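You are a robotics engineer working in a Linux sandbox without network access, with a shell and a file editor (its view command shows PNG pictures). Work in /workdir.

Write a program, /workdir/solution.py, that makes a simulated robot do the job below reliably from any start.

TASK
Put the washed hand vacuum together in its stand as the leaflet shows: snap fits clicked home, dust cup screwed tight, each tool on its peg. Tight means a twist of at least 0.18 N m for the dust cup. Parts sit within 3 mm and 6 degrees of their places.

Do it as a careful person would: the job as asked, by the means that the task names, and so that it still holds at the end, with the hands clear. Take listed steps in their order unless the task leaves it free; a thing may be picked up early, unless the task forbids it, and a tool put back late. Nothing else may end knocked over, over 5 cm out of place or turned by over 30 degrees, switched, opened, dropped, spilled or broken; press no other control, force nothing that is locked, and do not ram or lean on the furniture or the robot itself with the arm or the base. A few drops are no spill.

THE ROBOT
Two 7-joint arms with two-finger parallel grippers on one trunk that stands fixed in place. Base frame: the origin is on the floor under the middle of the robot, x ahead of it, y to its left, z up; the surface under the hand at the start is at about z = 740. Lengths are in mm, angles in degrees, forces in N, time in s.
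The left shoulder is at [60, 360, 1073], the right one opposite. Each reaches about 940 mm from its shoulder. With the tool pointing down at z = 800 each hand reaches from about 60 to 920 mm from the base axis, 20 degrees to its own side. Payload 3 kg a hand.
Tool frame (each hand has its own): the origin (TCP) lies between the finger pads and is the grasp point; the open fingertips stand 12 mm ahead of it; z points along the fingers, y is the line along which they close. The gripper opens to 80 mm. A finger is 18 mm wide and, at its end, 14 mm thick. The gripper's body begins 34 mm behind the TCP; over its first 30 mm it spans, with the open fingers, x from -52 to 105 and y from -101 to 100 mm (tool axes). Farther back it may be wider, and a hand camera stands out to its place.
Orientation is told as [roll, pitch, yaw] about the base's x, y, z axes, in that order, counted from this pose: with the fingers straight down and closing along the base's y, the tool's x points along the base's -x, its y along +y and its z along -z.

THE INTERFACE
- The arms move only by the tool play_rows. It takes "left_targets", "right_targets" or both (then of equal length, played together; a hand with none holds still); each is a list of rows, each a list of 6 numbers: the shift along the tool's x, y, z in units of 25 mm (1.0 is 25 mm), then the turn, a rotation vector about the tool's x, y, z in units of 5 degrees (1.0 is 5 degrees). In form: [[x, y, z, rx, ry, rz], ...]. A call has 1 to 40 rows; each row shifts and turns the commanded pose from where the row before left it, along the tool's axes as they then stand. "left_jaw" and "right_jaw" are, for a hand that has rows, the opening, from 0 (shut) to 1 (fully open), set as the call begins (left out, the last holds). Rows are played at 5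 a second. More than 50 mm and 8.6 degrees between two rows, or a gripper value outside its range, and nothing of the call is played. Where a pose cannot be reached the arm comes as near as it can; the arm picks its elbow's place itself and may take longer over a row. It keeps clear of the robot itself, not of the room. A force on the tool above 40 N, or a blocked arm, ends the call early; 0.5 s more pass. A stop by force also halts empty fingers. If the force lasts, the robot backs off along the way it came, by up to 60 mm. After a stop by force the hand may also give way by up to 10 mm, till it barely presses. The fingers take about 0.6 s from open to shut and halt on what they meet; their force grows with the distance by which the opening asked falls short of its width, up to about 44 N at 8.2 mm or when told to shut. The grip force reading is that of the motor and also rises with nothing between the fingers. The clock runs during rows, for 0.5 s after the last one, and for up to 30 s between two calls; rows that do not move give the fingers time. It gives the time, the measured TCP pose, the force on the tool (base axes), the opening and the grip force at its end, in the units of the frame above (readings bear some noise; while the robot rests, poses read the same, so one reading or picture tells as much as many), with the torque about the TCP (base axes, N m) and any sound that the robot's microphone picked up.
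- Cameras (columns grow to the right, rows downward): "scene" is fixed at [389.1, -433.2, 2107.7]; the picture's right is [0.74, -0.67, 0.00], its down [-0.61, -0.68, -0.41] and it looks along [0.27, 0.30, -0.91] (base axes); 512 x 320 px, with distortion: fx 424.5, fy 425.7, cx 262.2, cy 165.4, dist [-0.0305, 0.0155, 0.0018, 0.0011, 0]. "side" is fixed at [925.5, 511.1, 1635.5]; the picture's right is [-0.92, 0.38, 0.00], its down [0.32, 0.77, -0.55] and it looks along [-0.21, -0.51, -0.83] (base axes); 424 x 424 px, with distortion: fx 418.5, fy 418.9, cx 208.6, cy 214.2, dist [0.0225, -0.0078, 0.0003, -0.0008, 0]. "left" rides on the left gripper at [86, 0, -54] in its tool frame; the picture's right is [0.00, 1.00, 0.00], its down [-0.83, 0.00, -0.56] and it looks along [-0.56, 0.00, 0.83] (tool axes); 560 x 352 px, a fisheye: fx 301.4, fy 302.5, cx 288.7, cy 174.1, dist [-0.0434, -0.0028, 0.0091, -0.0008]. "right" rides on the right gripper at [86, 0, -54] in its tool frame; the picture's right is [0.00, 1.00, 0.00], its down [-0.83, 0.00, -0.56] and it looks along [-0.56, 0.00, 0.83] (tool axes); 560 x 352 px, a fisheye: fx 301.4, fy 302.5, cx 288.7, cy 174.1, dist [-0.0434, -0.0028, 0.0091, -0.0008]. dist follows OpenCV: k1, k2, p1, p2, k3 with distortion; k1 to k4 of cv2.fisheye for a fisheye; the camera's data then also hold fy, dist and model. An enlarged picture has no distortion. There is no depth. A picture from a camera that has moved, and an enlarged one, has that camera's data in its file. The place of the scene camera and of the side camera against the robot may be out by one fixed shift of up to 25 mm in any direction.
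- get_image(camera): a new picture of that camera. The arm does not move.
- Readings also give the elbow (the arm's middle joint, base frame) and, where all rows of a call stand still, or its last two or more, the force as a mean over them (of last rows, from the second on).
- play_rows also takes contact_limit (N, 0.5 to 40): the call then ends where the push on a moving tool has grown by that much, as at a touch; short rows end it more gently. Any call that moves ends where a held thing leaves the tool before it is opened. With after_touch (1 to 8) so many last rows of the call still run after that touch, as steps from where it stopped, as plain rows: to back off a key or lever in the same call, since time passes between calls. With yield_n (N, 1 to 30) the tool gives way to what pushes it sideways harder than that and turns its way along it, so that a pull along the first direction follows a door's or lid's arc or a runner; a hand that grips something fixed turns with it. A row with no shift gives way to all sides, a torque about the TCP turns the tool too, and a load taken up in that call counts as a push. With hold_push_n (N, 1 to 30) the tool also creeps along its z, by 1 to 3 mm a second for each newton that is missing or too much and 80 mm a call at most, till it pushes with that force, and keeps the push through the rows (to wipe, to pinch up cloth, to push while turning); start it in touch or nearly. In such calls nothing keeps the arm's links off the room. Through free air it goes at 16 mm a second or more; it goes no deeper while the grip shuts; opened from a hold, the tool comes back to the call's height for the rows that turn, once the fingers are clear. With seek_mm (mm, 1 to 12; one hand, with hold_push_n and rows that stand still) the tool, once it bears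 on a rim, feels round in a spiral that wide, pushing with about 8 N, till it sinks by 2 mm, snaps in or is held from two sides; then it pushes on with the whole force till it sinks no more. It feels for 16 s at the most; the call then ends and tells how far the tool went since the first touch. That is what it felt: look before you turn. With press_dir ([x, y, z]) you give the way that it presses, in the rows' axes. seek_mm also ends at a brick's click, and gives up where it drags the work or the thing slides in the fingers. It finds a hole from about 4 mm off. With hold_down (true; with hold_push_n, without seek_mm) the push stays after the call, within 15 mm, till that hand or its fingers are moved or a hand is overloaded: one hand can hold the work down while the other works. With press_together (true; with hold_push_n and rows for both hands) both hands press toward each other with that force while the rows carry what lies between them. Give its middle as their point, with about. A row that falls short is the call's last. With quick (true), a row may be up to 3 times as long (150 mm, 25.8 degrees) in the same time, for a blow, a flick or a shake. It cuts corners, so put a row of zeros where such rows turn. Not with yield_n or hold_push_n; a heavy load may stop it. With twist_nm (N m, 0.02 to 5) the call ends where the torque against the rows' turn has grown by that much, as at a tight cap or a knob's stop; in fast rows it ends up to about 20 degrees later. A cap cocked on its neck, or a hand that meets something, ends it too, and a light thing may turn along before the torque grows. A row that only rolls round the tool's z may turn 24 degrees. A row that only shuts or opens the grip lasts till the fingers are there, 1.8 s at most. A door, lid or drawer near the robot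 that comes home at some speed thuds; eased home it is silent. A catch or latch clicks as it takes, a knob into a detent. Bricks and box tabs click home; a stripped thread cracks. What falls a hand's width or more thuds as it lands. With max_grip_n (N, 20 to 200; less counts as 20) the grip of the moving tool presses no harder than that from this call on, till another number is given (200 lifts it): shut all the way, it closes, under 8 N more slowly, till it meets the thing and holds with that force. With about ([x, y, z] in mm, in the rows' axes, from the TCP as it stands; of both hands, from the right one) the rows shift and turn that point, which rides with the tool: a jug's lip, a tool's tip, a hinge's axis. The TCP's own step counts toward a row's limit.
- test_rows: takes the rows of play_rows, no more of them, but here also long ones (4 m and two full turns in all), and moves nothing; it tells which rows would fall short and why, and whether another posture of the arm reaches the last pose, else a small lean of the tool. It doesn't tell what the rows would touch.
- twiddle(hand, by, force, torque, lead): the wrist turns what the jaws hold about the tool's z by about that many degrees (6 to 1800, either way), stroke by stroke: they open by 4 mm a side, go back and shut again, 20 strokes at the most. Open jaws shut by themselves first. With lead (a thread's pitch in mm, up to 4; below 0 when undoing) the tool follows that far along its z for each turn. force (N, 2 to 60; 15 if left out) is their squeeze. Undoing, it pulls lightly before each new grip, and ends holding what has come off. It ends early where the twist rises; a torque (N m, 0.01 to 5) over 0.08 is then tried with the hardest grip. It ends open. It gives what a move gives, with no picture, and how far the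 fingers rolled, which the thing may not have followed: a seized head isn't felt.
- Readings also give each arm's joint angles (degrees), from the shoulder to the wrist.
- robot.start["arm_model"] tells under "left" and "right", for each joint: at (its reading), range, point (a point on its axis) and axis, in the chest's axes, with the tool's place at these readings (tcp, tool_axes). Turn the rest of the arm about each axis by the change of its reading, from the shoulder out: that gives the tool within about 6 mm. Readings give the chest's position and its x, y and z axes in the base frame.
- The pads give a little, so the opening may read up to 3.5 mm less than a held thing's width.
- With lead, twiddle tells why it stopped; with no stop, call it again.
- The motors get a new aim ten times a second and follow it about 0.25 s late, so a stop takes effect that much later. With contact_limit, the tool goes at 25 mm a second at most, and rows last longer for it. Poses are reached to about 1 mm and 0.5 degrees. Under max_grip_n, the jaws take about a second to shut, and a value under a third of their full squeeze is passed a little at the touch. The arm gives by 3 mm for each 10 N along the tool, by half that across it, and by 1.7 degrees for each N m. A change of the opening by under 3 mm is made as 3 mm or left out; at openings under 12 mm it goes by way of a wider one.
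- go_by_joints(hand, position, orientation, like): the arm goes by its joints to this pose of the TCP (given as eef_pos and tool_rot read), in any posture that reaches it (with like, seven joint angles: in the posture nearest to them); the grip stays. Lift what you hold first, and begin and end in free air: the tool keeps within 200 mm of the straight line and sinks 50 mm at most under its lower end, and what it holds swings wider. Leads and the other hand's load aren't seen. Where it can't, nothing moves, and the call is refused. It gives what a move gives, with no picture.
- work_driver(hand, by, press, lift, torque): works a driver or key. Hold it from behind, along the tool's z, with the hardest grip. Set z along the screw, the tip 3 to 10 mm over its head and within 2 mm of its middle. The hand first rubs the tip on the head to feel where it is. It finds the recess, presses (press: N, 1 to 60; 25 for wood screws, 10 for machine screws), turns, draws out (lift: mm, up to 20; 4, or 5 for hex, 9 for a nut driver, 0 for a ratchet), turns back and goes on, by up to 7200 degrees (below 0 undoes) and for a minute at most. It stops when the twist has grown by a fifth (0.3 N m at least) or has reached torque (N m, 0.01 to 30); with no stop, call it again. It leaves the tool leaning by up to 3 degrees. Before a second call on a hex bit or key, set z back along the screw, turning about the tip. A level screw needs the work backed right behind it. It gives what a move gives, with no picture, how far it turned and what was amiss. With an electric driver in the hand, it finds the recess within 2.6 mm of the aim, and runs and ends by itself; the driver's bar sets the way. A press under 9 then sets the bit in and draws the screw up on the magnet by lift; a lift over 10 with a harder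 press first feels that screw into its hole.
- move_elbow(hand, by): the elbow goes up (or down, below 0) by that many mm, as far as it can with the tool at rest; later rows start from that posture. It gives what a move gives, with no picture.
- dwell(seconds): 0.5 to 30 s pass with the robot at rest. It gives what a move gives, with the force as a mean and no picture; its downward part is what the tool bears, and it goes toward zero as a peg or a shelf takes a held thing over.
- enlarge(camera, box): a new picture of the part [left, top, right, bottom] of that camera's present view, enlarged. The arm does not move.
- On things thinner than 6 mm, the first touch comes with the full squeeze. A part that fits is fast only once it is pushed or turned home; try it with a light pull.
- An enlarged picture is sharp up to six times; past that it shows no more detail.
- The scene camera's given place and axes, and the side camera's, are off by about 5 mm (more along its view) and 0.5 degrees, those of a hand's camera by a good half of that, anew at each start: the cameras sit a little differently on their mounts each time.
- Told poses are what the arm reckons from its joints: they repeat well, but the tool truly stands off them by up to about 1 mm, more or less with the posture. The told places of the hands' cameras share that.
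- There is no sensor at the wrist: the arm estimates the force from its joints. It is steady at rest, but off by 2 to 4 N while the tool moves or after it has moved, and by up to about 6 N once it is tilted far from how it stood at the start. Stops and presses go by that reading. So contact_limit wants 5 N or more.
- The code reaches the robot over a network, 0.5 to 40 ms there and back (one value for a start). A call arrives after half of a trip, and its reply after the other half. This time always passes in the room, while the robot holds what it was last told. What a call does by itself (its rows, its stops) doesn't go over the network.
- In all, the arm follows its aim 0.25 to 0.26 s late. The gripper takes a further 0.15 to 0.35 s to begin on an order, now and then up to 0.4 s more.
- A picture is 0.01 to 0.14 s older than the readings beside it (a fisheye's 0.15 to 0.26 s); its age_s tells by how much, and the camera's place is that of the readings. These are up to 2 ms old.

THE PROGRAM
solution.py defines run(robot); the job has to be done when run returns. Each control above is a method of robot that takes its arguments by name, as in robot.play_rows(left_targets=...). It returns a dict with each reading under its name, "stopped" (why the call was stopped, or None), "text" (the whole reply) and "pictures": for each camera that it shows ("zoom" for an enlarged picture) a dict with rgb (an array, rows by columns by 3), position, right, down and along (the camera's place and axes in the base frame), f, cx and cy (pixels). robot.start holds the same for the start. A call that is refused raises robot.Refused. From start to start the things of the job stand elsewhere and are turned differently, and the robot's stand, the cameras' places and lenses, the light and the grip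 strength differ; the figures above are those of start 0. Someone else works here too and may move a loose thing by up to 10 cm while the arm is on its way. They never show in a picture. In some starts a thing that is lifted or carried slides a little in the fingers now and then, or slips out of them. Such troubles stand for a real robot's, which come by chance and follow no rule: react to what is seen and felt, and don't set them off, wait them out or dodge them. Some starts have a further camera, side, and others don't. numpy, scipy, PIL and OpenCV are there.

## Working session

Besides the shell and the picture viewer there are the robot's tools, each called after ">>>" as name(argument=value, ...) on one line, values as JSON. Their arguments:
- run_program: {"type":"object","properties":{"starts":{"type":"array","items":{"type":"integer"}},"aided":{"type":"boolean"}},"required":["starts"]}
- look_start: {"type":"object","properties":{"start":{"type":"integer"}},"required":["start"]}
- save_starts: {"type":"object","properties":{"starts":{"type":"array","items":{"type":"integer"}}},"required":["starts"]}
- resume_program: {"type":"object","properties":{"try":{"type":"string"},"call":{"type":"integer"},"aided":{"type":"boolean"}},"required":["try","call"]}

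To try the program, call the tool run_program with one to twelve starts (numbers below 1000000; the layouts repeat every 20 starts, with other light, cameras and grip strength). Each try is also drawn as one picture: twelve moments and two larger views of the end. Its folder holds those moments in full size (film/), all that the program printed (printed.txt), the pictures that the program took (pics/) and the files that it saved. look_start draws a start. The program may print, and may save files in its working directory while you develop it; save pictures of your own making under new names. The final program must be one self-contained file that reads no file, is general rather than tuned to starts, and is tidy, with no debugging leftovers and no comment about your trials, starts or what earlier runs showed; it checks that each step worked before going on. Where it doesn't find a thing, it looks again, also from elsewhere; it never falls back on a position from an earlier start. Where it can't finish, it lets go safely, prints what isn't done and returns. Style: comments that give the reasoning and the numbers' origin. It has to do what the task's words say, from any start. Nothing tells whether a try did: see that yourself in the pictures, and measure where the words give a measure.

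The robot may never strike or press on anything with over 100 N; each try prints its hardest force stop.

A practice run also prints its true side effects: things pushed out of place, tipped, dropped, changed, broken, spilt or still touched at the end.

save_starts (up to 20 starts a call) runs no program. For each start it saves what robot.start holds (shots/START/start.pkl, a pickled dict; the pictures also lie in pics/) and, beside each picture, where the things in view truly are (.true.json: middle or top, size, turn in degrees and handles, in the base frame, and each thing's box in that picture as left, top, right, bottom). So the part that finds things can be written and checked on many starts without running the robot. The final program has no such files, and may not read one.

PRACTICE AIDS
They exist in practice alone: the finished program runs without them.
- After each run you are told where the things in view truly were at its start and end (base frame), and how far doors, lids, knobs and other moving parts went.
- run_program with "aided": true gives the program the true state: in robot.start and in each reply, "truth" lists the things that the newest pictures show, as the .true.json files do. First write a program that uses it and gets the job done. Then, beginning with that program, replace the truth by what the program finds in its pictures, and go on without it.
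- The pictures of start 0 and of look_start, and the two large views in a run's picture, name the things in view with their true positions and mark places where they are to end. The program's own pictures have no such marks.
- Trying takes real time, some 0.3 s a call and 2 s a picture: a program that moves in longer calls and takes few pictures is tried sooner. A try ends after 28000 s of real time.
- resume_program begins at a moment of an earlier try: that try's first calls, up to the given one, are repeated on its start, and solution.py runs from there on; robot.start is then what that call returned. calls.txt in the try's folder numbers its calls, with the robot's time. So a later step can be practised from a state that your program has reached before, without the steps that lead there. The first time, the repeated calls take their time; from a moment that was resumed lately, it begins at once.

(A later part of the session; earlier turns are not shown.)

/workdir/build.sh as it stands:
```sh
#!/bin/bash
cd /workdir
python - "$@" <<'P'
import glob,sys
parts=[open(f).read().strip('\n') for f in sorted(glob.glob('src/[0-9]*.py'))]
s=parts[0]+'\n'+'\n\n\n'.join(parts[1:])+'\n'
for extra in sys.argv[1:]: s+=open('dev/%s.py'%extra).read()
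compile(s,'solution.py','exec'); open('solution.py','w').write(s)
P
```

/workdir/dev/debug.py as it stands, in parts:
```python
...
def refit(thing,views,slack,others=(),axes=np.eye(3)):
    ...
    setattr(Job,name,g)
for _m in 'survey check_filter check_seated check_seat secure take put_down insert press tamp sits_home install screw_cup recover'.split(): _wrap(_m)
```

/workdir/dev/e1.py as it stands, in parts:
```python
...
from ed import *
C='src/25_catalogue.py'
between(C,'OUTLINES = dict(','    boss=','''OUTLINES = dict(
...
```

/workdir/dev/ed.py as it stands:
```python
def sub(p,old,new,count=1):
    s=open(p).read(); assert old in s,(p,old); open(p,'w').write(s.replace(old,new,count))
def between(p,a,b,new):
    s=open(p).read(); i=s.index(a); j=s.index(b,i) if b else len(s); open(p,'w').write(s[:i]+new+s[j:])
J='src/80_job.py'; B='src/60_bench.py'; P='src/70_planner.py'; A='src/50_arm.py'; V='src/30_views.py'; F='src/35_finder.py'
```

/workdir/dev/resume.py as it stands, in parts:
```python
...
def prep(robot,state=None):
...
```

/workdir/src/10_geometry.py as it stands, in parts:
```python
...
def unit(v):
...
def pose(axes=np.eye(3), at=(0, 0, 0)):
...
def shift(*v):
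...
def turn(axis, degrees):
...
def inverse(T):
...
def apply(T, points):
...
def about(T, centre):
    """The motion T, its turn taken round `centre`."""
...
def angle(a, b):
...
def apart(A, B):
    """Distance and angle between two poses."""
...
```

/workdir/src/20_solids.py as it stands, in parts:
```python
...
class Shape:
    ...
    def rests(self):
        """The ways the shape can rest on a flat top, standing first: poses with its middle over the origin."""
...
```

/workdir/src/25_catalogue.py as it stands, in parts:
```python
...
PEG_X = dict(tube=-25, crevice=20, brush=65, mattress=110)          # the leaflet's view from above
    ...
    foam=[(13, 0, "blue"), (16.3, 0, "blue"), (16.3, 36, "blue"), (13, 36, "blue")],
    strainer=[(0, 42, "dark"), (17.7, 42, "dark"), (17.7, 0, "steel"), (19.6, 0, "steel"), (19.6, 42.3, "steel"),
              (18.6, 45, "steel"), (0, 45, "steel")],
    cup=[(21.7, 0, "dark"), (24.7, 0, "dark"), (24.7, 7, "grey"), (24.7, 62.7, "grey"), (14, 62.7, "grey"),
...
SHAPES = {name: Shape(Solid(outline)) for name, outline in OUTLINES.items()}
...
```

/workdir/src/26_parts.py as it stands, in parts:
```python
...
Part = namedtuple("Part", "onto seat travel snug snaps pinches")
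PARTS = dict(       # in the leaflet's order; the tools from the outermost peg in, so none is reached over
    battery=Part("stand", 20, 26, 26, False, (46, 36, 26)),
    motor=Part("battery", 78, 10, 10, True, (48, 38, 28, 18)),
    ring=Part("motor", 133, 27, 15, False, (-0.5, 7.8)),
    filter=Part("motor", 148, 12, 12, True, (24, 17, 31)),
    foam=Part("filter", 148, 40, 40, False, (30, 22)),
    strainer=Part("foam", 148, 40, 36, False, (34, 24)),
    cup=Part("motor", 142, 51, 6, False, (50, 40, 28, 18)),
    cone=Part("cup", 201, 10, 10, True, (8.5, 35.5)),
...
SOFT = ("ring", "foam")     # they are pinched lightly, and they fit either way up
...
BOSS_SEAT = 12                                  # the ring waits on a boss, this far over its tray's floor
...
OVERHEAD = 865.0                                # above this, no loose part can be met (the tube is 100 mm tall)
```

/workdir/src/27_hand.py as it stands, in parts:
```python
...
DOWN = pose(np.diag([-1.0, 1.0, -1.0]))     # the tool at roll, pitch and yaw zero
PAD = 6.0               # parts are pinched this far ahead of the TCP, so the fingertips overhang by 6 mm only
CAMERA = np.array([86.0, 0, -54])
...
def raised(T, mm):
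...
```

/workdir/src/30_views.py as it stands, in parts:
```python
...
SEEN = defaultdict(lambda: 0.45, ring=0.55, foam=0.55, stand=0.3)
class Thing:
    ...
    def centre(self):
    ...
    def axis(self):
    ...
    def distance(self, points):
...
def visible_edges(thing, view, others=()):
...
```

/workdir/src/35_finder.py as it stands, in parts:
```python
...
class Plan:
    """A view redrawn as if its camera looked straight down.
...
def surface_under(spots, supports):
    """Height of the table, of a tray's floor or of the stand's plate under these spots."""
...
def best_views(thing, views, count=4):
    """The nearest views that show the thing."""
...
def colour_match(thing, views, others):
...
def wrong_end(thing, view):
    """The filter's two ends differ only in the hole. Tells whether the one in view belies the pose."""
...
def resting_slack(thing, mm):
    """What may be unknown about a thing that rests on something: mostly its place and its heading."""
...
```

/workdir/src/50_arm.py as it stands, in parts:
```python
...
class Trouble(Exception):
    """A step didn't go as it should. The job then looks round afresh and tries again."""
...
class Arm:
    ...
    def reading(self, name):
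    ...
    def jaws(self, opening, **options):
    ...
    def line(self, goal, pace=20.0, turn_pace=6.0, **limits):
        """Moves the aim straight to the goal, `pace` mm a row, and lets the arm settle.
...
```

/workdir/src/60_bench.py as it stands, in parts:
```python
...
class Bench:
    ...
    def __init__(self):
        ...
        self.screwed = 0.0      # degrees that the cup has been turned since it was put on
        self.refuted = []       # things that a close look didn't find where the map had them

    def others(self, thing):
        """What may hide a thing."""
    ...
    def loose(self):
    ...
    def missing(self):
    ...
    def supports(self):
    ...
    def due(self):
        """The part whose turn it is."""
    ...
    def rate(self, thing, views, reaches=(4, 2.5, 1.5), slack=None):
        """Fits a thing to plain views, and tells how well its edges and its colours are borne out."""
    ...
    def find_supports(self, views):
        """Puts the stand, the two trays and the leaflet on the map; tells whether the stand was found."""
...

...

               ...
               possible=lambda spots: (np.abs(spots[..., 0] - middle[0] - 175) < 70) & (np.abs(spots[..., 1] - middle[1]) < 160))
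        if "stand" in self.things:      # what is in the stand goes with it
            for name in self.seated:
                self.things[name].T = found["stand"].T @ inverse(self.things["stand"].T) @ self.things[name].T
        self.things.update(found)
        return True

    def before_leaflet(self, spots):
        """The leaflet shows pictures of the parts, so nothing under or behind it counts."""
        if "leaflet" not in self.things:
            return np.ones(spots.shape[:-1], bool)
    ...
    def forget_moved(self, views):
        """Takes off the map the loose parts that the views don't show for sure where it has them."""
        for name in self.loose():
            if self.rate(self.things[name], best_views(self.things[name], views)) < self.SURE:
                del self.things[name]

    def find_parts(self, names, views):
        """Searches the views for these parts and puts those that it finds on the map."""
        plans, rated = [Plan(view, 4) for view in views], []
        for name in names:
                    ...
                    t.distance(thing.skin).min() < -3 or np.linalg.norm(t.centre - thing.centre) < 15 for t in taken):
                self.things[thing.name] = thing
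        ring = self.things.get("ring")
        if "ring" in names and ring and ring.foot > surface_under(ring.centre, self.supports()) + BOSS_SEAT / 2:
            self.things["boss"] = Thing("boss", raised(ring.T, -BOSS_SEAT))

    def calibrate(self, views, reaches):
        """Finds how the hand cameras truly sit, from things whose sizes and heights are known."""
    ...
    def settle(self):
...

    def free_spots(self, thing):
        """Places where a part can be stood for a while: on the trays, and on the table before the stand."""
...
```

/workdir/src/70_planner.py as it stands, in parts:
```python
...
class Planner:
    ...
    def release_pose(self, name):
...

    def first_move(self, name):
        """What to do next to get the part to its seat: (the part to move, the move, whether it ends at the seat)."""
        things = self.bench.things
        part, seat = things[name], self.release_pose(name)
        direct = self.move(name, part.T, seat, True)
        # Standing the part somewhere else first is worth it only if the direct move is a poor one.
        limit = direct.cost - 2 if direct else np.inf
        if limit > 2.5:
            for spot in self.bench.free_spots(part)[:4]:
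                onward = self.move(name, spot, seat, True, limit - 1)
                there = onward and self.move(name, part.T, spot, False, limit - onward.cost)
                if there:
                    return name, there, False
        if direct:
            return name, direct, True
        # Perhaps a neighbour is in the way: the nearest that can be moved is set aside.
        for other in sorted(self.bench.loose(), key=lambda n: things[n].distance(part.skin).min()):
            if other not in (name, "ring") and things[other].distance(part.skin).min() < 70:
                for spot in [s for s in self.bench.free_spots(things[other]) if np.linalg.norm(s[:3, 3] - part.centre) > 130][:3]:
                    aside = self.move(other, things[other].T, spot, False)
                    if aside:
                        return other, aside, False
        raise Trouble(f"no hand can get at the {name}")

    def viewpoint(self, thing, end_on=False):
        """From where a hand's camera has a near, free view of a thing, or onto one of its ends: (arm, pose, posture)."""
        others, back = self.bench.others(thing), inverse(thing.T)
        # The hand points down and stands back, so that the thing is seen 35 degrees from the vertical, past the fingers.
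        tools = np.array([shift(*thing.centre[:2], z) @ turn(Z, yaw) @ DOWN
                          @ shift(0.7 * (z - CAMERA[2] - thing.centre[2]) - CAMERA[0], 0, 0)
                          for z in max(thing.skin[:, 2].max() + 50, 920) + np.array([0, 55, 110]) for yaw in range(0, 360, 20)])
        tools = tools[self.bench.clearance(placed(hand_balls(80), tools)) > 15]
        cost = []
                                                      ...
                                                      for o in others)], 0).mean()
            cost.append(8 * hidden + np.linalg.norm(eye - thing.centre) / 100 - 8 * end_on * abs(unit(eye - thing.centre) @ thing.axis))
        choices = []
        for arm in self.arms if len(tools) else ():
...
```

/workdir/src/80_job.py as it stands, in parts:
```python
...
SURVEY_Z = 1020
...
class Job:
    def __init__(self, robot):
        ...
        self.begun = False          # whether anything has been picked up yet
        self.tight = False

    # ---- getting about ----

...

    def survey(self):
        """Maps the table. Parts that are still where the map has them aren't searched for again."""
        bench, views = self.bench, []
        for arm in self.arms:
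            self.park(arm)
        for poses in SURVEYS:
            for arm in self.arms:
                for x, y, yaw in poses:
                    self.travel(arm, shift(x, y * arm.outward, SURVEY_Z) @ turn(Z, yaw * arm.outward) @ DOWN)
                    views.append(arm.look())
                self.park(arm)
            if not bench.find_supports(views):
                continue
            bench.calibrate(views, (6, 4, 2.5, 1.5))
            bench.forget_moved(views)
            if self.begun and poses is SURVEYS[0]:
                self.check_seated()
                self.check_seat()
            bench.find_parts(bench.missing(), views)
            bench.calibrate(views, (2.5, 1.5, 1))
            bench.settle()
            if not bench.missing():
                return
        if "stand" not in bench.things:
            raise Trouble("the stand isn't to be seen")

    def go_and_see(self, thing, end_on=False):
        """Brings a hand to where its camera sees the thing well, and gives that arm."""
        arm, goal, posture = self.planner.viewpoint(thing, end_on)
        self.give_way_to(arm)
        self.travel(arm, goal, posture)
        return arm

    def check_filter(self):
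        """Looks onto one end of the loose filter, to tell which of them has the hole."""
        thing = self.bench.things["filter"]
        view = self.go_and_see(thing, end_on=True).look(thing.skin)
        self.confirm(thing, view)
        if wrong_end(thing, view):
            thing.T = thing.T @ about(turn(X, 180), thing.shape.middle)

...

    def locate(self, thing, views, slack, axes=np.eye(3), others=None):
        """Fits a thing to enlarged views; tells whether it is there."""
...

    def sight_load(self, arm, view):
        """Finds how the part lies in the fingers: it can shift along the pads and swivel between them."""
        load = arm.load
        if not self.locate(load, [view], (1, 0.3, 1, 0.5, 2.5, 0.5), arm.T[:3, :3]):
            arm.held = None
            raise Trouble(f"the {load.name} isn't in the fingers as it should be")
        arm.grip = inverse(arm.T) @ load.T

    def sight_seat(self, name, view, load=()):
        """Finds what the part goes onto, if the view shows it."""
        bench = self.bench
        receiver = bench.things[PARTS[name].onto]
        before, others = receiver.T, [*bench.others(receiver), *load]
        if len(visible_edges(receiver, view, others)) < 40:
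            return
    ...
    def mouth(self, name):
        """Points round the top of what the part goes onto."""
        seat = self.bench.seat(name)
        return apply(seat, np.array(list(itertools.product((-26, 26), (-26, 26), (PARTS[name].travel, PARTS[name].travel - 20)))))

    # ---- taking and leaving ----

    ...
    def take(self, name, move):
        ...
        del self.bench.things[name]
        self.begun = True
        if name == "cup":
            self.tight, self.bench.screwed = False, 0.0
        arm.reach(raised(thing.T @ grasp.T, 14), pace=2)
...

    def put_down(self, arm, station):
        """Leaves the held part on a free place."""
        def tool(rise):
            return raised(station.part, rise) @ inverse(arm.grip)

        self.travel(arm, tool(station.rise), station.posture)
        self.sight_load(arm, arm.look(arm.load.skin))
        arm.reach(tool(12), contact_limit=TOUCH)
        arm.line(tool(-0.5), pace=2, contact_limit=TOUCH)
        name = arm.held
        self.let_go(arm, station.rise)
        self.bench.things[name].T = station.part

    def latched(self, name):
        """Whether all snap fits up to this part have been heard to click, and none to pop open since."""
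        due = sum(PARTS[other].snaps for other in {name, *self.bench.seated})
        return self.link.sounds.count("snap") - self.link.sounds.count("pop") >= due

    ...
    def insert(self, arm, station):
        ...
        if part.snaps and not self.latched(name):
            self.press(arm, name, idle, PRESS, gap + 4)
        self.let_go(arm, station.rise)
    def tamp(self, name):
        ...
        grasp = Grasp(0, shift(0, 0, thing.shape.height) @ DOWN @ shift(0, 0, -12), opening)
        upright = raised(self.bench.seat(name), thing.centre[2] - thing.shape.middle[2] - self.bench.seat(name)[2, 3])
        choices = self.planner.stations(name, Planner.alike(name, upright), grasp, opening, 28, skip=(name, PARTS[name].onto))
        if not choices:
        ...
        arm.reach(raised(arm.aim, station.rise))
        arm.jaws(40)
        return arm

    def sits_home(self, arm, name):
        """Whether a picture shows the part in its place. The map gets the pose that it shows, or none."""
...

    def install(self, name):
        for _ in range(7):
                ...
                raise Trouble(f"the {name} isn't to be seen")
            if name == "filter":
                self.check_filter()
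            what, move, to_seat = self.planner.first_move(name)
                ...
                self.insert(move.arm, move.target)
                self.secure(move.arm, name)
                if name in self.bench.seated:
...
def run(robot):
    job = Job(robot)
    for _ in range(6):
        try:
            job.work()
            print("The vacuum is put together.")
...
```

```bash
cd /workdir && export OMP_NUM_THREADS=1 OPENBLAS_NUM_THREADS=1; cat > dev/e2.py <<'E'
import sys; sys.path.insert(0,'dev')
from ed import *
C='src/25_catalogue.py'; Q='src/26_parts.py'
sub(C,'''(19.6, 0, "steel"), (19.6, 42.3, "steel"),
              (18.6, 45, "steel"), (0, 45, "steel")],''','''(19.6, 0, "steel"), (19.6, 5, "striped"),
              (19.6, 37, "steel"), (19.6, 42.3, "steel"), (18.6, 45, "steel"), (0, 45, "steel")],''')
sub(Q,'cup=Part("motor", 142, 51, 6, False','cup=Part("strainer", 142, 51, 45, False')
# bench
sub(B,'''        if "stand" in self.things:      # what is in the stand goes with it
            for name in self.seated:
                self.things[name].T = found["stand"].T @ inverse(self.things["stand"].T) @ self.things[name].T
        self.things.update(found)
        return True
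''','''        self.things.update(found)
        for name in PARTS:      # what is in the stand goes with it
            if name in self.seated:
                self.things[name].T = self.seat(name)
        return True
''')
sub(B,'''        self.refuted = []       # things that a close look didn't find where the map had them
''','''        self.refuted = []       # things that a close look didn't find where the map had them
        self.used_eyes = []     # where a camera has been to check on something: (the thing's name, the place)
''')
between(B,'    def free_spots(self, thing):',None,'''    def free_spots(self, thing, radius):
        """Places where a part can be left for a while: on the trays, and on the table before the stand."""
        stand = self.things["stand"].T
        before = -stand[:3, 1] * np.sign(stand[0, 1])
        spots = [stand[:3, 3] + 125 * before + along * stand[:3, 0] for along in (0, -70, 70, 130)]
        spots += [apply(t.T, np.array([x, y, 0.0])) for t in self.supports() if t.name == "tray"
                  for x in (-60, 0, 60) for y in (-85, -30, 30, 85)]
        spots = np.array([(*spot[:2], surface_under(spot, self.supports())) for spot in spots])
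        room = np.array([min(t.distance(spot + (0, 0, 14)) for name, t in self.things.items()
                             if name != thing.name and t.name != "tray") for spot in spots])
        # Room for a finger beside the part; the roomiest of the near places first.
        order = np.argsort(np.linalg.norm(spots - stand[:3, 3], axis=1) - 3 * np.minimum(room, 70))
        return [spots[k] for k in order if room[k] > radius + 22]
''')
between(P,'    def first_move(self, name):','    def viewpoint(','''    def first_move(self, name):
        """What to do next to get the part to its seat: (the part to move, the move, whether it ends at the seat)."""
        bench, things = self.bench, self.bench.things
        part, seat = things[name], self.release_pose(name)
        direct = self.move(name, part.T, seat, True)
        # Standing the part somewhere else first is worth it only if the direct move is a poor one.
        limit = direct.cost - 2 if direct else np.inf
        halts = [shift(spot) for spot in bench.free_spots(part, part.shape.radius)[:4]]
        if part.axis[2] < -0.9 and name not in SOFT:        # no hand can turn it over in one go, so it is laid down first
            side = min(part.shape.rests(), key=lambda rest: abs(rest[2, 2]))
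            halts = [shift(spot) @ turn(Z, degrees) @ side
                     for spot in bench.free_spots(part, part.shape.bound)[:3] for degrees in range(0, 360, 45)]
        for halt in halts if limit > 2.5 else ():
            onward = self.move(name, halt, seat, True, limit - 1)
            there = onward and self.move(name, part.T, halt, False, limit - onward.cost)
            if there:
                return name, there, False
        if direct:
            return name, direct, True
        # Perhaps a neighbour is in the way: the nearest that can be moved is set aside, well clear of the vacuum.
        for other in sorted(bench.loose(), key=lambda n: things[n].distance(part.skin).min()):
            if other not in (name, "ring") and things[other].distance(part.skin).min() < 70:
                spots = [spot for spot in bench.free_spots(things[other], things[other].shape.radius)
                         if np.linalg.norm(spot - part.centre) > 130]
                spots.sort(key=lambda spot: np.linalg.norm(spot - bench.seat("battery")[:3, 3]) < 200)
                for spot in spots[:8]:
                    aside = self.move(other, things[other].T, shift(spot), False)
                    if aside:
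                        return other, aside, False
        raise Trouble(f"no hand can get at the {name}")

''')
sub(P,'''            cost.append(8 * hidden + np.linalg.norm(eye - thing.centre) / 100 - 8 * end_on * abs(unit(eye - thing.centre) @ thing.axis))
''','''            stale = sum(max(1 - np.linalg.norm(eye - used) / 120, 0) for name, used in self.bench.used_eyes if name == thing.name)
            cost.append(8 * hidden + 2 * stale + np.linalg.norm(eye - thing.centre) / 100
                        - 8 * end_on * abs(unit(eye - thing.centre) @ thing.axis))
''')
sub(P,'''        """From where a hand's camera has a near, free view of a thing, or onto one of its ends: (arm, pose, posture)."""''',
'''        """From where a hand's camera has a near, free, new view of a thing, or of one of its ends: (arm, pose, posture)."""''')
# job
between(J,'    def survey(self):','    def locate(','''    def survey(self):
        """Maps the table. Parts that are still where the map has them aren't searched for again."""
        bench, views = self.bench, []
        for arm in self.arms:
            self.park(arm)
            arm.jaws(80)        # open fingers hide the least
        for poses in SURVEYS:
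            for arm in self.arms:
                for x, y, yaw in poses:
                    self.travel(arm, shift(x, y * arm.outward, SURVEY_Z) @ turn(Z, yaw * arm.outward) @ DOWN)
                    views.append(arm.look())
                self.park(arm)
            if not bench.find_supports(views):
                continue
            bench.calibrate(views, (6, 4, 2.5, 1.5))
            bench.forget_moved(views)
            unsure = bench.find_parts(bench.missing(), views)
            if self.begun and poses is SURVEYS[0]:
                if bench.due() in unsure:
                    self.check_seat()
                # While the part that is due can't be found, it may be hiding the one before it.
                if bench.due() not in bench.missing():
                    bench.find_parts(self.check_seated(), views)
            bench.calibrate(views, (2.5, 1.5, 1))
            bench.settle()
            if not bench.missing():
                return
        if "stand" not in bench.things:
            raise Trouble("the stand isn't to be seen")

    def go_and_see(self, thing, end_on=False):
        """Brings a hand to where its camera sees the thing well, and gives that arm."""
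        arm, goal, posture = self.planner.viewpoint(thing, end_on)
        self.bench.used_eyes.append((thing.name, apply(goal, CAMERA)))
        self.give_way_to(arm)
        self.travel(arm, goal, posture)
        return arm

    def check_ends(self, name):
        """The filter and the strainer look nearly alike from both ends. A look onto one end tells which it is."""
        thing = self.bench.things[name]
        view = self.go_and_see(thing, end_on=True).look(thing.skin)
        self.confirm(thing, view)
        if wrong_end(thing, view):
            thing.T = thing.T @ about(turn(X, 180), thing.shape.middle)

    def check_seated(self):
        """Looks at each tool on its peg and at the top of the vacuum. Gives the parts that are to be done again."""
        bench, undone = self.bench, []
        for name in [name for name in PARTS if name in bench.seated and name not in PEG_X][-1:] \\
                + [name for name in PEG_X if name in bench.seated]:
            bench.seated.remove(name)
            self.secure(name)
            if name not in bench.seated:
                print(f"The {name} isn't in its place any more.")
                undone.append(name)
        return [name for name in undone if name not in bench.things]

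    def check_seat(self):
        """The part whose turn it is may have got onto its seat, where no search of the table would find it."""
        bench, name = self.bench, self.bench.due()
        elsewhere, bench.things[name] = bench.things.get(name), Thing(name, bench.seat(name))
        self.secure(name)
        if elsewhere and name not in bench.things:
            bench.things[name] = elsewhere

''')
between(J,'    def sits_home(','    def install(','''    def sight_on_seat(self, arm, name):
        """Looks for a part at its seat and on the way there. Gives the pose that the picture shows, or None."""
        bench, part = self.bench, PARTS[name]
        seat, others = bench.seat(name), bench.others(bench.things[name])
        view = arm.look(np.concatenate([Thing(name, seat).skin, Thing(name, raised(seat, part.snug)).skin, self.mouth(name)]))
        trials = []
        for rise in np.linspace(0, part.snug, part.snug // 10 + 1):       # it may have stuck on the way
            trial = Thing(name, raised(seat, rise))
            share = refit(trial, [view], (0.3, 0.3, 1.5, 1.5, 1.5, 0.01 if trial.shape.round else 2), others)
            # The parts of the vacuum are alike in outline but not in colour: the right one matches by 0.2 at the least.
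            share *= min(colour_match(trial, [view], others) / 0.2, 1) * min(len(visible_edges(trial, view, others)) / 80, 1)
            trials.append((share - 0.05 * (rise > 0), trial.T))
        share, T = max(trials, key=lambda trial: trial[0])
        return T if share > SEEN[name] else None

    def sits_home(self, name, T):
        """The task allows 3 mm and 6 degrees. A part that is down and upright is also centred, by what it is on."""
        x, y, z = T[:3, 3] - self.bench.seat(name)[:3, 3]
        return math.hypot(x, y) < 4 and abs(z) < 2.5 and angle(T[:3, 2], Z) < 4.5

    def secure(self, name, arm=None):
        """Checks a part that should be on its seat, and presses it home if need be.

        The first look is from where the given hand stands. Nothing is concluded against the part
        without a second look from elsewhere. The map gets the pose that the pictures show, or none.
        """
        bench, thing = self.bench, self.bench.things[name]
        for tamps in range(3):
            shown = None
            for second in (False, True):
                T = self.sight_on_seat(arm if arm and not second else self.go_and_see(thing), name)
                shown = shown if T is None else T
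                if T is not None and self.sits_home(name, T):
                    break
            if shown is None:
                del bench.things[name]
                return
            thing.T = shown
            # A tamp is harder than any snap fit wants, so after one the picture is proof enough.
            if self.sits_home(name, shown) and (self.latched(name) or not PARTS[name].snaps or name in self.tamped):
                thing.T = pose(bench.seat(name)[:3, :3], (*thing.centre[:2], bench.seat(name)[2, 3]))
                bench.seated.append(name)
                return
            if tamps < 2:
                arm = self.tamp(name)

''')
sub(J,'''            if name == "filter":
                self.check_filter()''','''            if name == "filter" or name == "strainer" and self.bench.things[name].axis[2] < 0.9:
                self.check_ends(name)''')
sub(J,'self.secure(move.arm, name)','self.secure(name, move.arm)')
sub(J,'''        self.tight = False

''','''        self.tamped = set()         # the parts that have been pressed with the fingertips since they were put on
        self.tight = False

''')
sub(J,'''        self.begun = True
''','''        self.begun = True
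        self.tamped.discard(name)
''')
sub(J,'''        upright = raised(self.bench.seat(name), thing.centre[2] - thing.shape.middle[2] - self.bench.seat(name)[2, 3])
''','''        upright = raised(self.bench.seat(name), max(thing.centre[2] - thing.shape.middle[2] - self.bench.seat(name)[2, 3], 0))
''')
sub(J,'''        arm.jaws(40)
        return arm''','''        arm.jaws(40)
        self.tamped.add(name)
        return arm''')
sub(J,'self.press(arm, name, idle, PRESS, gap + 4)','self.press(arm, name, idle, PRESS, gap + 6)')
sub(J,'for _ in range(6):\n        try:\n            job.work()','for _ in range(10):\n        try:\n            job.work()')
between(J,'    def sight_load(','    def sight_seat(','''    def sight_load(self, arm, view):
        """Finds how the part lies in the fingers: it can shift along the pads and swivel between them."""
        axes, pads, trials = arm.T[:3, :3], apply(arm.T, PAD * Z), []
        for slide, swivel in itertools.product((0, 10), (0, -20, 20)):
            load = Thing(arm.held, shift(0, 0, -slide) @ about(turn(axes[:, 1], swivel), pads) @ arm.load.T)
            trials.append((refit(load, [view], (1, 0.3, 1, 0.5, 2.5, 0.5), self.bench.others(load), axes), load.T))
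            if trials[0][0] > SEEN[arm.held]:       # it is about where it was
                break
        share, T = max(trials, key=lambda trial: trial[0])
        if share < SEEN[arm.held]:
            raise Trouble(f"the {arm.held} isn't in the fingers as it should be")
        arm.grip = inverse(arm.T) @ T

''')
between(J,'    def put_down(','    def latched(','''    def put_down(self, arm, station):
        """Leaves the held part on a free place."""
        def tool(rise):
            return raised(station.part, rise) @ inverse(arm.grip)

        name = arm.held
        self.travel(arm, tool(station.rise), station.posture)
        try:
            self.sight_load(arm, arm.look(arm.load.skin))
        except Trouble as trouble:      # if it is still there, it is set down by feel and not dropped
            print(trouble)
        if not arm.line(tool(25), contact_limit=TOUCH):
            arm.line(tool(-0.5), pace=2, contact_limit=TOUCH)
        self.let_go(arm, station.rise)
        self.bench.things[name].T = station.part

''')
sub(B,'''        """Searches the views for these parts and puts those that it finds on the map."""
        plans, rated = [Plan(view, 4) for view in views], []''','''        """Searches the views for these parts and maps those that it finds. Gives the ones it isn't sure of."""
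        plans, rated, unsure = [Plan(view, 4) for view in views if names], [], set(names)''')
sub(B,'''                self.things[thing.name] = thing
        ring =''','''                self.things[thing.name] = thing
                if rating > self.SURE:
                    unsure.remove(thing.name)
        ring =''')
sub(B,'''raised(ring.T, -BOSS_SEAT))
''','''raised(ring.T, -BOSS_SEAT))
        return unsure
''')
sub('dev/debug.py','survey check_filter check_seated check_seat secure take put_down insert press tamp sits_home install','survey check_ends check_seated check_seat secure take put_down insert press tamp sits_home install')
E
python dev/e2.py; cat >> dev/resume.py <<'E'
E
cat dev/exp.py | head -30
```

```text
def run(robot):
    job=prep(robot); arm=job.arms[0]; rng=np.random.default_rng(1)
    arm.line(raised(arm.T,200))
    def go(a,b,pace,still=3):
        mm,deg=apart(a,b); n=max(1,math.ceil(mm/pace),math.ceil(deg/6))
        marks=[between(a,b,k/n) for k in range(n+1)]
        rows=[np.r_[T[:3,3]/25,np.degrees(rotvec(T[:3,:3]))/5].tolist() for T in [inverse(p)@q for p,q in zip(marks,marks[1:])]]
        arm.play(rows+[Arm.STILL]*still); return b
    def err(aim): return np.r_[arm.T[:3,3]-aim[:3,3],np.degrees(rotvec(arm.T[:3,:3]@aim[:3,:3].T))]
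    L={}
    for trial in range(3):
        aim=shift(640+rng.normal()*20,200+rng.normal()*20,980)@turn(Z,-30+20*trial)@DOWN
        arm.hop(aim,arm.joints); print('hop',err(aim).round(1)); E=[]
        home=aim
        for k in range(12):
            aim=go(aim,shift(rng.normal(size=3)*10)@home,10); E.append(err(aim))
        print(' mean',np.mean(E,0).round(2),'std',np.std(E,0).round(2),'max',np.abs(E).max(0).round(1)); L['rand',trial]=E
    for name,d in (('x',X),('y',Y),('z',Z)):
        out=[]; a0=aim
        for k in range(32):
            aim=go(aim,shift(d*(.25 if k<20 else -.25))@aim,10); out.append(np.r_[(aim[:3,3]-a0[:3,3])@d,arm.T[:3,3]-a0[:3,3]])
        print(name)
        for o in np.array(out).T: print('   ',' '.join('%4.1f'%v for v in o))
    out=[]
    for k in range(24):
        aim=go(aim,raised(aim,-3),1.5); out.append(err(aim)[:3])
    for o in np.array(out).T: print('   ',' '.join('%4.1f'%v for v in o))
    r=robot.play_rows(left_targets=[[0,0,.6,0,0,0]]*20,contact_limit=8); print(r['stopped'])
```

```bash
cd /workdir && export OMP_NUM_THREADS=1 OPENBLAS_NUM_THREADS=1; cat > dev/e3.py <<'E'
import sys; sys.path.insert(0,'dev')
from ed import *
sub(J,'''        if share < SEEN[arm.held]:
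            raise Trouble(f"the {arm.held} isn't in the fingers as it should be")
''','''        if share < SEEN[load.name]:
            if arm.opening < arm.held_width - 4 or arm.reading("grip_force") < 0.25:      # nothing is between the pads
                arm.held = None
            raise Trouble(f"the {load.name} isn't in the fingers as it should be")
''')
sub(J,'''        x, y, z = T[:3, 3] - self.bench.seat(name)[:3, 3]
        return math.hypot(x, y) < 4 and abs(z) < 2.5 and angle(T[:3, 2], Z) < 4.5
''','''        seat = self.bench.seat(name)
        x, y, z = T[:3, 3] - seat[:3, 3]
        return math.hypot(x, y) < 4 and abs(z) < 2.5 and (angle(T[:3, 2], Z) if SHAPES[name].round else apart(T, seat)[1]) < 5
''')
sub(B,'''            if self.rate(self.things[name], best_views(self.things[name], views)) < self.SURE:
                del self.things[name]''','''            thing = self.things[name]
            if thing.foot > OVERHEAD - 60 or self.rate(thing, best_views(thing, views)) < self.SURE:
                del self.things[name]''')
sub(B,'''that the views don't show for sure where it has them."""''','''that the views don't show for sure where it has them, or that are on the vacuum."""''')
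sub(J,'''        if wrong_end(thing, view):
            thing.T = thing.T @ about(turn(X, 180), thing.shape.middle)
''','''        other_way = Thing(name, thing.T @ about(turn(X, 180), thing.shape.middle))
        if name == "filter":
            wrong = wrong_end(thing, view)
        else:       # the mesh is off the middle, and only the shut end is chamfered
            wrong = np.argmax([refit(t, [view], resting_slack(t, 1), self.bench.others(thing)) for t in (thing, other_way)])
        if wrong:
            thing.T = other_way.T
''')
E
python dev/e3.py; ls runs/031_start2/state*; grep -n "^28[0-3] " runs/031_start2/log.txt | cut -c1-100; grep -n "play_rows" runs/031_start2/calls.txt | sed -n 1,3p | cut -c1-200; grep -n "left the tool\|thud" runs/031_start2/calls.txt | cut -c1-150; sed -n '312,318p' runs/031_start2/calls.txt | cut -c1-150
```

```text
runs/031_start2/state0055.pkl
runs/031_start2/state0080.pkl
runs/031_start2/state0148.pkl
runs/031_start2/state0180.pkl
runs/031_start2/state0205.pkl
runs/031_start2/state0239.pkl
runs/031_start2/state0269.pkl
366:280 play l n9 [563.6, 348.8, 916.3] [0.0, -0.2, -0.1] F [1.9, 1.6, -0.8] Tz 0.17 w 0.0 24.5 stop
370:281 play r n4 [419.9, -420.0, 1060.0] [0.1, 0.0, -0.2] F [0.3, 0.5, -1.2] Tz -0.05 w 79.9 0.1 
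371:282 play l n4 [563.6, 348.8, 916.1] [0.0, -0.2, -0.1] F [1.8, 1.7, -0.8] Tz 0.16 w 10.0 0.0 
372:283 go_b l n0 [500.7, 390.3, 1001.7] [0.0, -0.3, -0.1] F [3.0, -0.2, 1.6] Tz 0.1 w 10.0 0.1 
2:2 2.1 s play_rows
5:5 6.2 s play_rows
8:8 10.9 s play_rows
312 500.0 s go_by_joints
313 501.1 s play_rows
314 501.1 s get_image
315 502.5 s go_by_joints
316 503.6 s play_rows
317 503.6 s get_image
318 505.5 s go_by_joints
```

```bash
cd /workdir && cat > dev/exp.py <<'E'

def run(robot):
    job=prep(robot,'031_start2/state0269.pkl')
    del job.bench.things['strainer']
    job.recover()
    for _ in range(3):
        try:
            job.work(); print('done'); return
        except Trouble as t:
            print(t); job.recover()
E
./build.sh debug resume exp; sed -n 278,282p runs/031_start2/calls.txt
```

```text
278 454.7 s play_rows
279 457.2 s play_rows
280 459.1 s play_rows
281 460.5 s play_rows
282 462.0 s play_rows
```

>>> resume_program(try="031_start2", call=280, aided=true)

```text
start 2: the program ran to its end; ended at 1367 s after 510 calls; force stops 0; side effects: none; picture: runs/032_start2/film.png
truly, at the start (base frame, mm): battery pack middle [729.0, 394.0, 780.0], turned -137.0 degrees; sealing ring middle [633.0, 319.0, 760.0], turned -85.0 degrees; foam sleeve middle [540.0, 412.0, 764.0], turned -85.0 degrees; mesh strainer middle [565.0, 349.0, 768.0], turned -66.0 degrees; extension tube middle [683.0, -294.0, 796.0], turned -95.0 degrees; crevice nozzle middle [755.0, -212.0, 788.0], turned -156.0 degrees; dusting brush middle [552.0, -317.0, 772.0], turned -24.0 degrees; mattress nozzle middle [627.0, -218.0, 775.0], turned -136.0 degrees; motor unit middle [605.0, 435.0, 770.0], turned -4.0 degrees; pleated filter middle [578.0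, 281.0, 758.0], turned 174.0 degrees; dust cup middle [723.0, -151.0, 770.0], turned -63.0 degrees; nose cone middle [550.0, -198.0, 765.0], turned 102.0 degrees; vacuum parts tray middle [629.0, 369.0, 751.0], turned -85.0 degrees; vacuum stand middle [678.0, 70.0, 763.0], turned -90.0 degrees; nozzle tray middle [653.0, -230.0, 745.0], turned -90.0 degrees
truly, at the end (base frame, mm): battery pack middle [679.0, 165.0, 794.0], turned -156.0 degrees; sealing ring middle [679.0, 165.0, 876.0], turned -104.0 degrees; foam sleeve middle [679.0, 165.0, 906.0], turned -93.0 degrees; mesh strainer middle [679.0, 165.0, 911.0], turned -170.0 degrees; extension tube middle [678.0, 96.0, 810.0], turned -19.0 degrees; crevice nozzle middle [678.0, 51.0, 802.0], turned -90.0 degrees; dusting brush middle [678.0, 5.0, 786.0], turned 24.0 degrees; mattress nozzle middle [678.0, -40.0, 789.0], turned -90.0 degrees; motor unit middle [679.0, 165.0, 859.0], turned 82.0 degrees; pleated filter middle [679.0, 165.0, 908.0], turned 83.0 degrees; dust cup middle [679.0, 165.0, 914.0], turned -75.0 degrees; nose cone middle [679.0, 165.0, 960.0], turned 148.0 degrees; vacuum parts tray middle [629.0, 369.0, 751.0], turned -85.0 degrees; nozzle tray middle [653.0, -230.0, 745.0], turned -90.0 degrees
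the left arm was stopped in row 7 (left hand): the force on the tool changed by as much as was asked; the commanded pose now lies on the row's line, as far along as the tool got
the brush isn't where it was
done
```

```bash
cd /workdir && grep -v "^[0-9]* \(go_b\|play\)" runs/032_start2/log.txt | sed -e 's/ | truth / T/' -e 's/share //' -e 's/, /,/g' | cut -c1-150 | sed -n 1,60p; grep -n -B6 -A3 "TROUBLE" runs/032_start2/log.txt | cut -c1-170 | head -60
```

```text
>> recover cpu 1
>> survey cpu 1
>> check_seated cpu 25
>> secure foam cpu 25
   fit 1 foam 0.86 at [678.0,165.1,907.5] tilt 0.2 moved [0.3,0.2,1.4] 0.2 deg T[679.0,166.0,906.0] 0 err [-1.0,-0.9,1.5]
   fit 2 foam 0.69 at [678.9,164.4,906.4] tilt 4.3 moved [1.2,-0.5,-9.6] 4.3 deg T[679.0,166.0,906.0] 0 err [-0.1,-1.6,0.4]
   fit 3 foam 0.28 at [677.8,165.1,925.9] tilt 0.6 moved [0.1,0.2,-0.1] 0.6 deg T[679.0,166.0,906.0] 0 err [-1.2,-0.9,19.9]
   fit 4 foam 0.31 at [677.9,165.1,934.7] tilt 0.8 moved [0.2,0.2,-1.3] 0.7 deg T[679.0,166.0,906.0] 0 err [-1.1,-0.9,28.7]
   fit 5 foam 0.34 at [680.3,164.3,937.2] tilt 24.5 moved [2.6,-0.6,-8.8] 24.5 deg T[679.0,166.0,906.0] 0 err [1.3,-1.7,31.2]
>> sits_home foam cpu 26
<< sits_home True
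>> sits_home foam cpu 26
<< sits_home True
   map stand [677.4,69.8,763.0] 0 [-0.6,-0.2,0.0]
   map first tray [652.4,-230.2,745.0] 0
   map second tray [627.5,368.6,745.0] 0
   map leaflet [916.6,98.4,869.3] 60
   map brush [551.3,-317.6,771.9] 0 [-0.7,-0.6,-0.1]
   map cone [549.5,-198.2,765.2] 0 [-0.5,-0.2,0.2]
   map mattress [626.6,-218.1,775.2] 0 [-0.4,-0.1,0.2]
   map tube [682.8,-294.1,796.3] 0 [-0.2,-0.1,0.3]
   map crevice [755.1,-212.1,788.5] 0 [0.1,-0.1,0.5]
   map boss [632.2,318.6,754.4] 0
   map battery [677.7,164.9,794.0] 0 [-0.3,-1.1,0.0]
   map motor [677.7,164.9,859.0] 0 [-0.3,-1.1,0.0]
   map ring [677.7,164.9,875.5] 0 [-0.3,-1.1,-0.5]
   map filter [677.7,164.9,908.0] 0 [-0.3,-1.1,0.0]
   map foam [678.0,165.1,906.0] 0 [-1.0,-0.9,0.0]
   map strainer [606.2,358.9,765.8] 90 [-0.8,-0.1,0.8]
   map cup [722.1,-151.8,770.9] 90 [-0.9,-0.8,0.9]
>> install strainer cpu 28
>> check_ends strainer cpu 28
   fit 6 strainer 0.80 at [606.0,359.3,767.2] tilt 90.2 moved [-0.2,0.4,1.4] 0.8 deg T[607.0,359.0,765.0] 90 err [-1.0,0.3,2.2]
   fit 7 strainer 0.81 at [605.8,359.3,767.5] tilt 90.3 moved [-0.2,0.0,0.3] 0.1 deg T[607.0,359.0,765.0] 90 err [-1.2,0.3,2.5]
   fit 8 strainer 0.66 at [606.1,359.0,766.1] tilt 88.0 moved [0.1,-0.3,-1.1] 2.1 deg T[607.0,359.0,765.0] 90 err [-0.9,-0.0,1.1]
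>> take strainer cost 3.1 rise 130 72 grasp [-3.86,0.0,28.6,0.64,0.0,-0.77] cpu 32
   fit 9 strainer 0.64 at [607.5,358.6,755.8] tilt 90.4 moved [1.6,-0.7,-11.7] 0.2 deg T[607.0,359.0,765.0] 90 err [0.5,-0.4,-9.2]
   fit 10 strainer 0.64 at [607.2,358.0,760.2] tilt 90.5 moved [-0.3,-0.6,4.4] 0.4 deg T[607.0,359.0,765.0] 90 err [0.2,-1.0,-4.8]
   fit 11 strainer 0.55 at [607.7,358.2,758.7] tilt 89.5 moved [0.6,0.2,-1.5] 1.1 deg T[607.0,359.0,765.0] 90 err [0.7,-0.8,-6.3]
!! TROUBLE in take the left arm was stopped in row 7 (left hand): the force on the tool changed by as much as was asked; the commanded pose now lies o
!! TROUBLE in install the left arm was stopped in row 7 (left hand): the force on the tool changed by as much as was asked; the commanded pose now lie
>> recover cpu 32
>> survey cpu 32
>> check_seated cpu 51
>> secure foam cpu 51
   fit 12 foam 0.71 at [677.8,165.0,905.6] tilt 4.8 moved [0.4,0.2,-0.4] 4.8 deg T[679.0,166.0,906.0] 0 err [-1.2,-1.0,-0.4]
   fit 13 foam 0.68 at [678.0,165.1,905.9] tilt 5.0 moved [0.6,0.4,-10.1] 5.0 deg T[679.0,166.0,906.0] 0 err [-1.0,-0.9,-0.1]
   fit 14 foam 0.17 at [677.7,164.9,925.3] tilt 2.6 moved [0.3,0.2,-0.7] 2.6 deg T[679.0,166.0,906.0] 0 err [-1.3,-1.1,19.3]
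   fit 15 foam 0.16 at [677.4,164.8,936.7] tilt 0.5 moved [0.0,0.0,0.6] 0.5 deg T[679.0,166.0,906.0] 0 err [-1.6,-1.2,30.7]
   fit 16 foam 0.16 at [677.4,164.8,946.0] tilt 0.3 moved [-0.0,0.0,-0.0] 0.3 deg T[679.0,166.0,906.0] 0 err [-1.6,-1.2,40.0]
>> sits_home foam cpu 52
<< sits_home True
>> sits_home foam cpu 52
<< sits_home True
   map stand [677.0,69.8,763.0] 0 [-1.0,-0.2,0.0]
   map first tray [651.4,-230.2,745.0] 0
   map second tray [627.2,368.4,745.0] 0
   map leaflet [916.9,98.5,869.3] 60
   map brush [551.3,-317.9,771.8] 0 [-0.7,-0.9,-0.2]
   map cone [549.4,-198.2,765.2] 0 [-0.6,-0.2,0.2]
93-71 play l n3 [611.5, 360.5, 901.3] [-12.5, 49.7, -5.4] F [2.0, 0.1, -0.5] Tz 0.16 w 48.9 0.0 
94-   fit 9 strainer share 0.64 at [607.5, 358.6, 755.8] tilt 90.4 moved [1.6, -0.7, -11.7] 0.2 deg | truth [607.0, 359.0, 765.0] 90 err [0.5, -0.4, -9.2]
95-73 play l n9 [612.8, 360.1, 791.6] [-12.5, 49.7, -5.3] F [2.8, 0.2, 0.9] Tz 0.26 w 48.9 0.0 
96-   fit 10 strainer share 0.64 at [607.2, 358.0, 760.2] tilt 90.5 moved [-0.3, -0.6, 4.4] 0.4 deg | truth [607.0, 359.0, 765.0] 90 err [0.2, -1.0, -4.8]
97-   fit 11 strainer share 0.55 at [607.7, 358.2, 758.7] tilt 89.5 moved [0.6, 0.2, -1.5] 1.1 deg | truth [607.0, 359.0, 765.0] 90 err [0.7, -0.8, -6.3]
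98-75 play l n9 [613.2, 358.9, 768.8] [-12.1, 49.3, -4.8] F [1.8, 0.3, -1.4] Tz 0.34 w 48.9 0.1 stopped in row 7 (left hand): the force on the tool changed by as much as 
99:!! TROUBLE in take the left arm was stopped in row 7 (left hand): the force on the tool changed by as much as was asked; the commanded pose now lies on the row's line,
100:!! TROUBLE in install the left arm was stopped in row 7 (left hand): the force on the tool changed by as much as was asked; the commanded pose now lies on the row's l
101->> recover cpu 32
102-76 play r n4 [420.0, -419.8, 1060.2] [0.0, -0.1, -0.1] F [0.3, -2.6, -2.3] Tz 0.01 w 79.9 0.1 
103-77 play l n4 [613.3, 359.1, 768.9] [-12.0, 49.2, -4.7] F [2.1, 0.1, -1.5] Tz 0.33 w 58.9 0.0 
--
435-331 go_b r n0 [640.4, -191.0, 941.0] [-0.3, -0.3, 0.1] F [-0.1, -0.8, -1.0] Tz -0.05 w 42.9 0.1 
436-332 go_b r n0 [551.1, -318.5, 921.6] [-0.3, -0.3, 0.1] F [0.5, -2.1, 0.5] Tz -0.1 w 42.9 0.0 
437-333 play r n3 [551.3, -318.1, 921.6] [-0.3, -0.3, 0.1] F [0.5, -2.2, 0.5] Tz -0.09 w 42.9 0.1 
438-   fit 71 brush share 0.87 at [552.4, -316.8, 771.8] tilt 0.3 moved [1.1, 1.1, 0.0] 0.0 deg | truth [552.0, -317.0, 772.0] 0 err [0.4, 0.2, -0.2]
439-335 play r n8 [552.3, -317.0, 823.5] [-0.4, -0.3, 0.1] F [2.2, 0.6, -0.7] Tz -0.13 w 42.9 0.0 
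440-   fit 72 brush share 0.10 at [552.3, -316.9, 771.8] tilt 0.3 moved [-0.2, -0.1, -0.0] 0.0 deg | truth [606.0, -274.0, 772.0] 0 err [-53.7, -42.9, -0.2]
441:!! TROUBLE in take the brush isn't where it was
442:!! TROUBLE in install the brush isn't where it was
443->> recover cpu 74
444-337 play l n4 [420.1, 419.9, 1060.1] [0.1, 0.1, 0.1] F [1.8, 0.2, -1.3] Tz 0.15 w 34.8 0.0 
445-338 play r n4 [552.3, -317.0, 823.6] [-0.4, -0.3, 0.1] F [2.1, 0.6, -0.7] Tz -0.13 w 52.9 0.0 
```

```bash
cd /workdir && python dev/mont.py v/a.png 3 0.85 1.0 runs/032_start2/fit00{7,8,9}.jpg runs/032_start2/fit01{0,2,3}.jpg; grep "strainer share" runs/032_start2/log.txt | sed -n 7,20p | sed -e 's/ | truth / T/' -e 's/share //' -e 's/, /,/g' | cut -c1-150
```

```text
   fit 17 strainer 0.74 at [606.8,358.2,767.4] tilt 90.4 moved [0.8,-0.5,1.5] 1.3 deg T[607.0,359.0,766.0] 90 err [-0.2,-0.8,1.4]
   fit 18 strainer 0.76 at [607.2,358.2,768.0] tilt 90.4 moved [0.4,0.0,0.6] 0.0 deg T[607.0,359.0,766.0] 90 err [0.2,-0.8,2.0]
   fit 19 strainer 0.59 at [605.6,358.5,762.6] tilt 111.1 moved [-1.3,0.3,-4.8] 21.6 deg T[607.0,359.0,766.0] 90 err [-1.4,-0.5,-3.4]
   fit 20 strainer 0.74 at [607.0,360.0,767.8] tilt 89.9 moved [-0.2,1.8,-0.2] 0.6 deg T[607.0,359.0,766.0] 90 err [0.0,1.0,1.8]
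   fit 21 strainer 0.73 at [606.7,359.4,767.8] tilt 89.9 moved [-0.3,-0.7,0.0] 0.1 deg T[607.0,359.0,766.0] 90 err [-0.3,0.4,1.8]
   fit 22 strainer 0.70 at [607.1,359.6,767.1] tilt 90.0 moved [0.3,0.2,-0.7] 0.1 deg T[607.0,359.0,766.0] 90 err [0.1,0.6,1.1]
   fit 23 strainer 0.81 at [606.7,359.9,898.5] tilt 89.8 moved [-0.4,-0.0,0.8] 0.4 deg T[607.0,360.0,897.0] 90 err [-0.3,-0.1,1.5]
   fit 24 strainer 0.79 at [677.6,164.7,983.0] tilt 0.0 moved [-0.1,-0.1,0.0] 0.1 deg T[678.0,163.0,983.0] 0 err [-0.4,1.7,0.0]
   fit 26 strainer 0.84 at [678.8,167.6,956.3] tilt 0.1 moved [-0.0,0.3,-0.0] 0.1 deg T[679.0,165.0,957.0] 0 err [-0.2,2.6,-0.7]
   fit 28 strainer 0.74 at [678.8,167.3,910.4] tilt 0.2 moved [0.1,0.1,0.1] 0.2 deg T[679.0,166.0,911.0] 0 err [-0.2,1.3,-0.6]
   fit 29 strainer 0.44 at [678.8,167.1,922.5] tilt 0.7 moved [0.1,-0.0,0.2] 0.7 deg T[679.0,166.0,911.0] 0 err [-0.2,1.1,11.5]
   fit 30 strainer 0.42 at [678.8,167.1,934.7] tilt 0.5 moved [0.1,-0.1,0.3] 0.5 deg T[679.0,166.0,911.0] 0 err [-0.2,1.1,23.7]
   fit 31 strainer 0.33 at [678.9,167.1,947.1] tilt 0.8 moved [0.1,-0.1,0.8] 0.7 deg T[679.0,166.0,911.0] 0 err [-0.1,1.1,36.1]
   fit 37 strainer 0.84 at [679.5,163.9,910.2] tilt 0.0 moved [0.6,-3.4,-0.1] 0.0 deg T[679.0,166.0,911.0] 0 err [0.5,-2.1,-0.8]
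```

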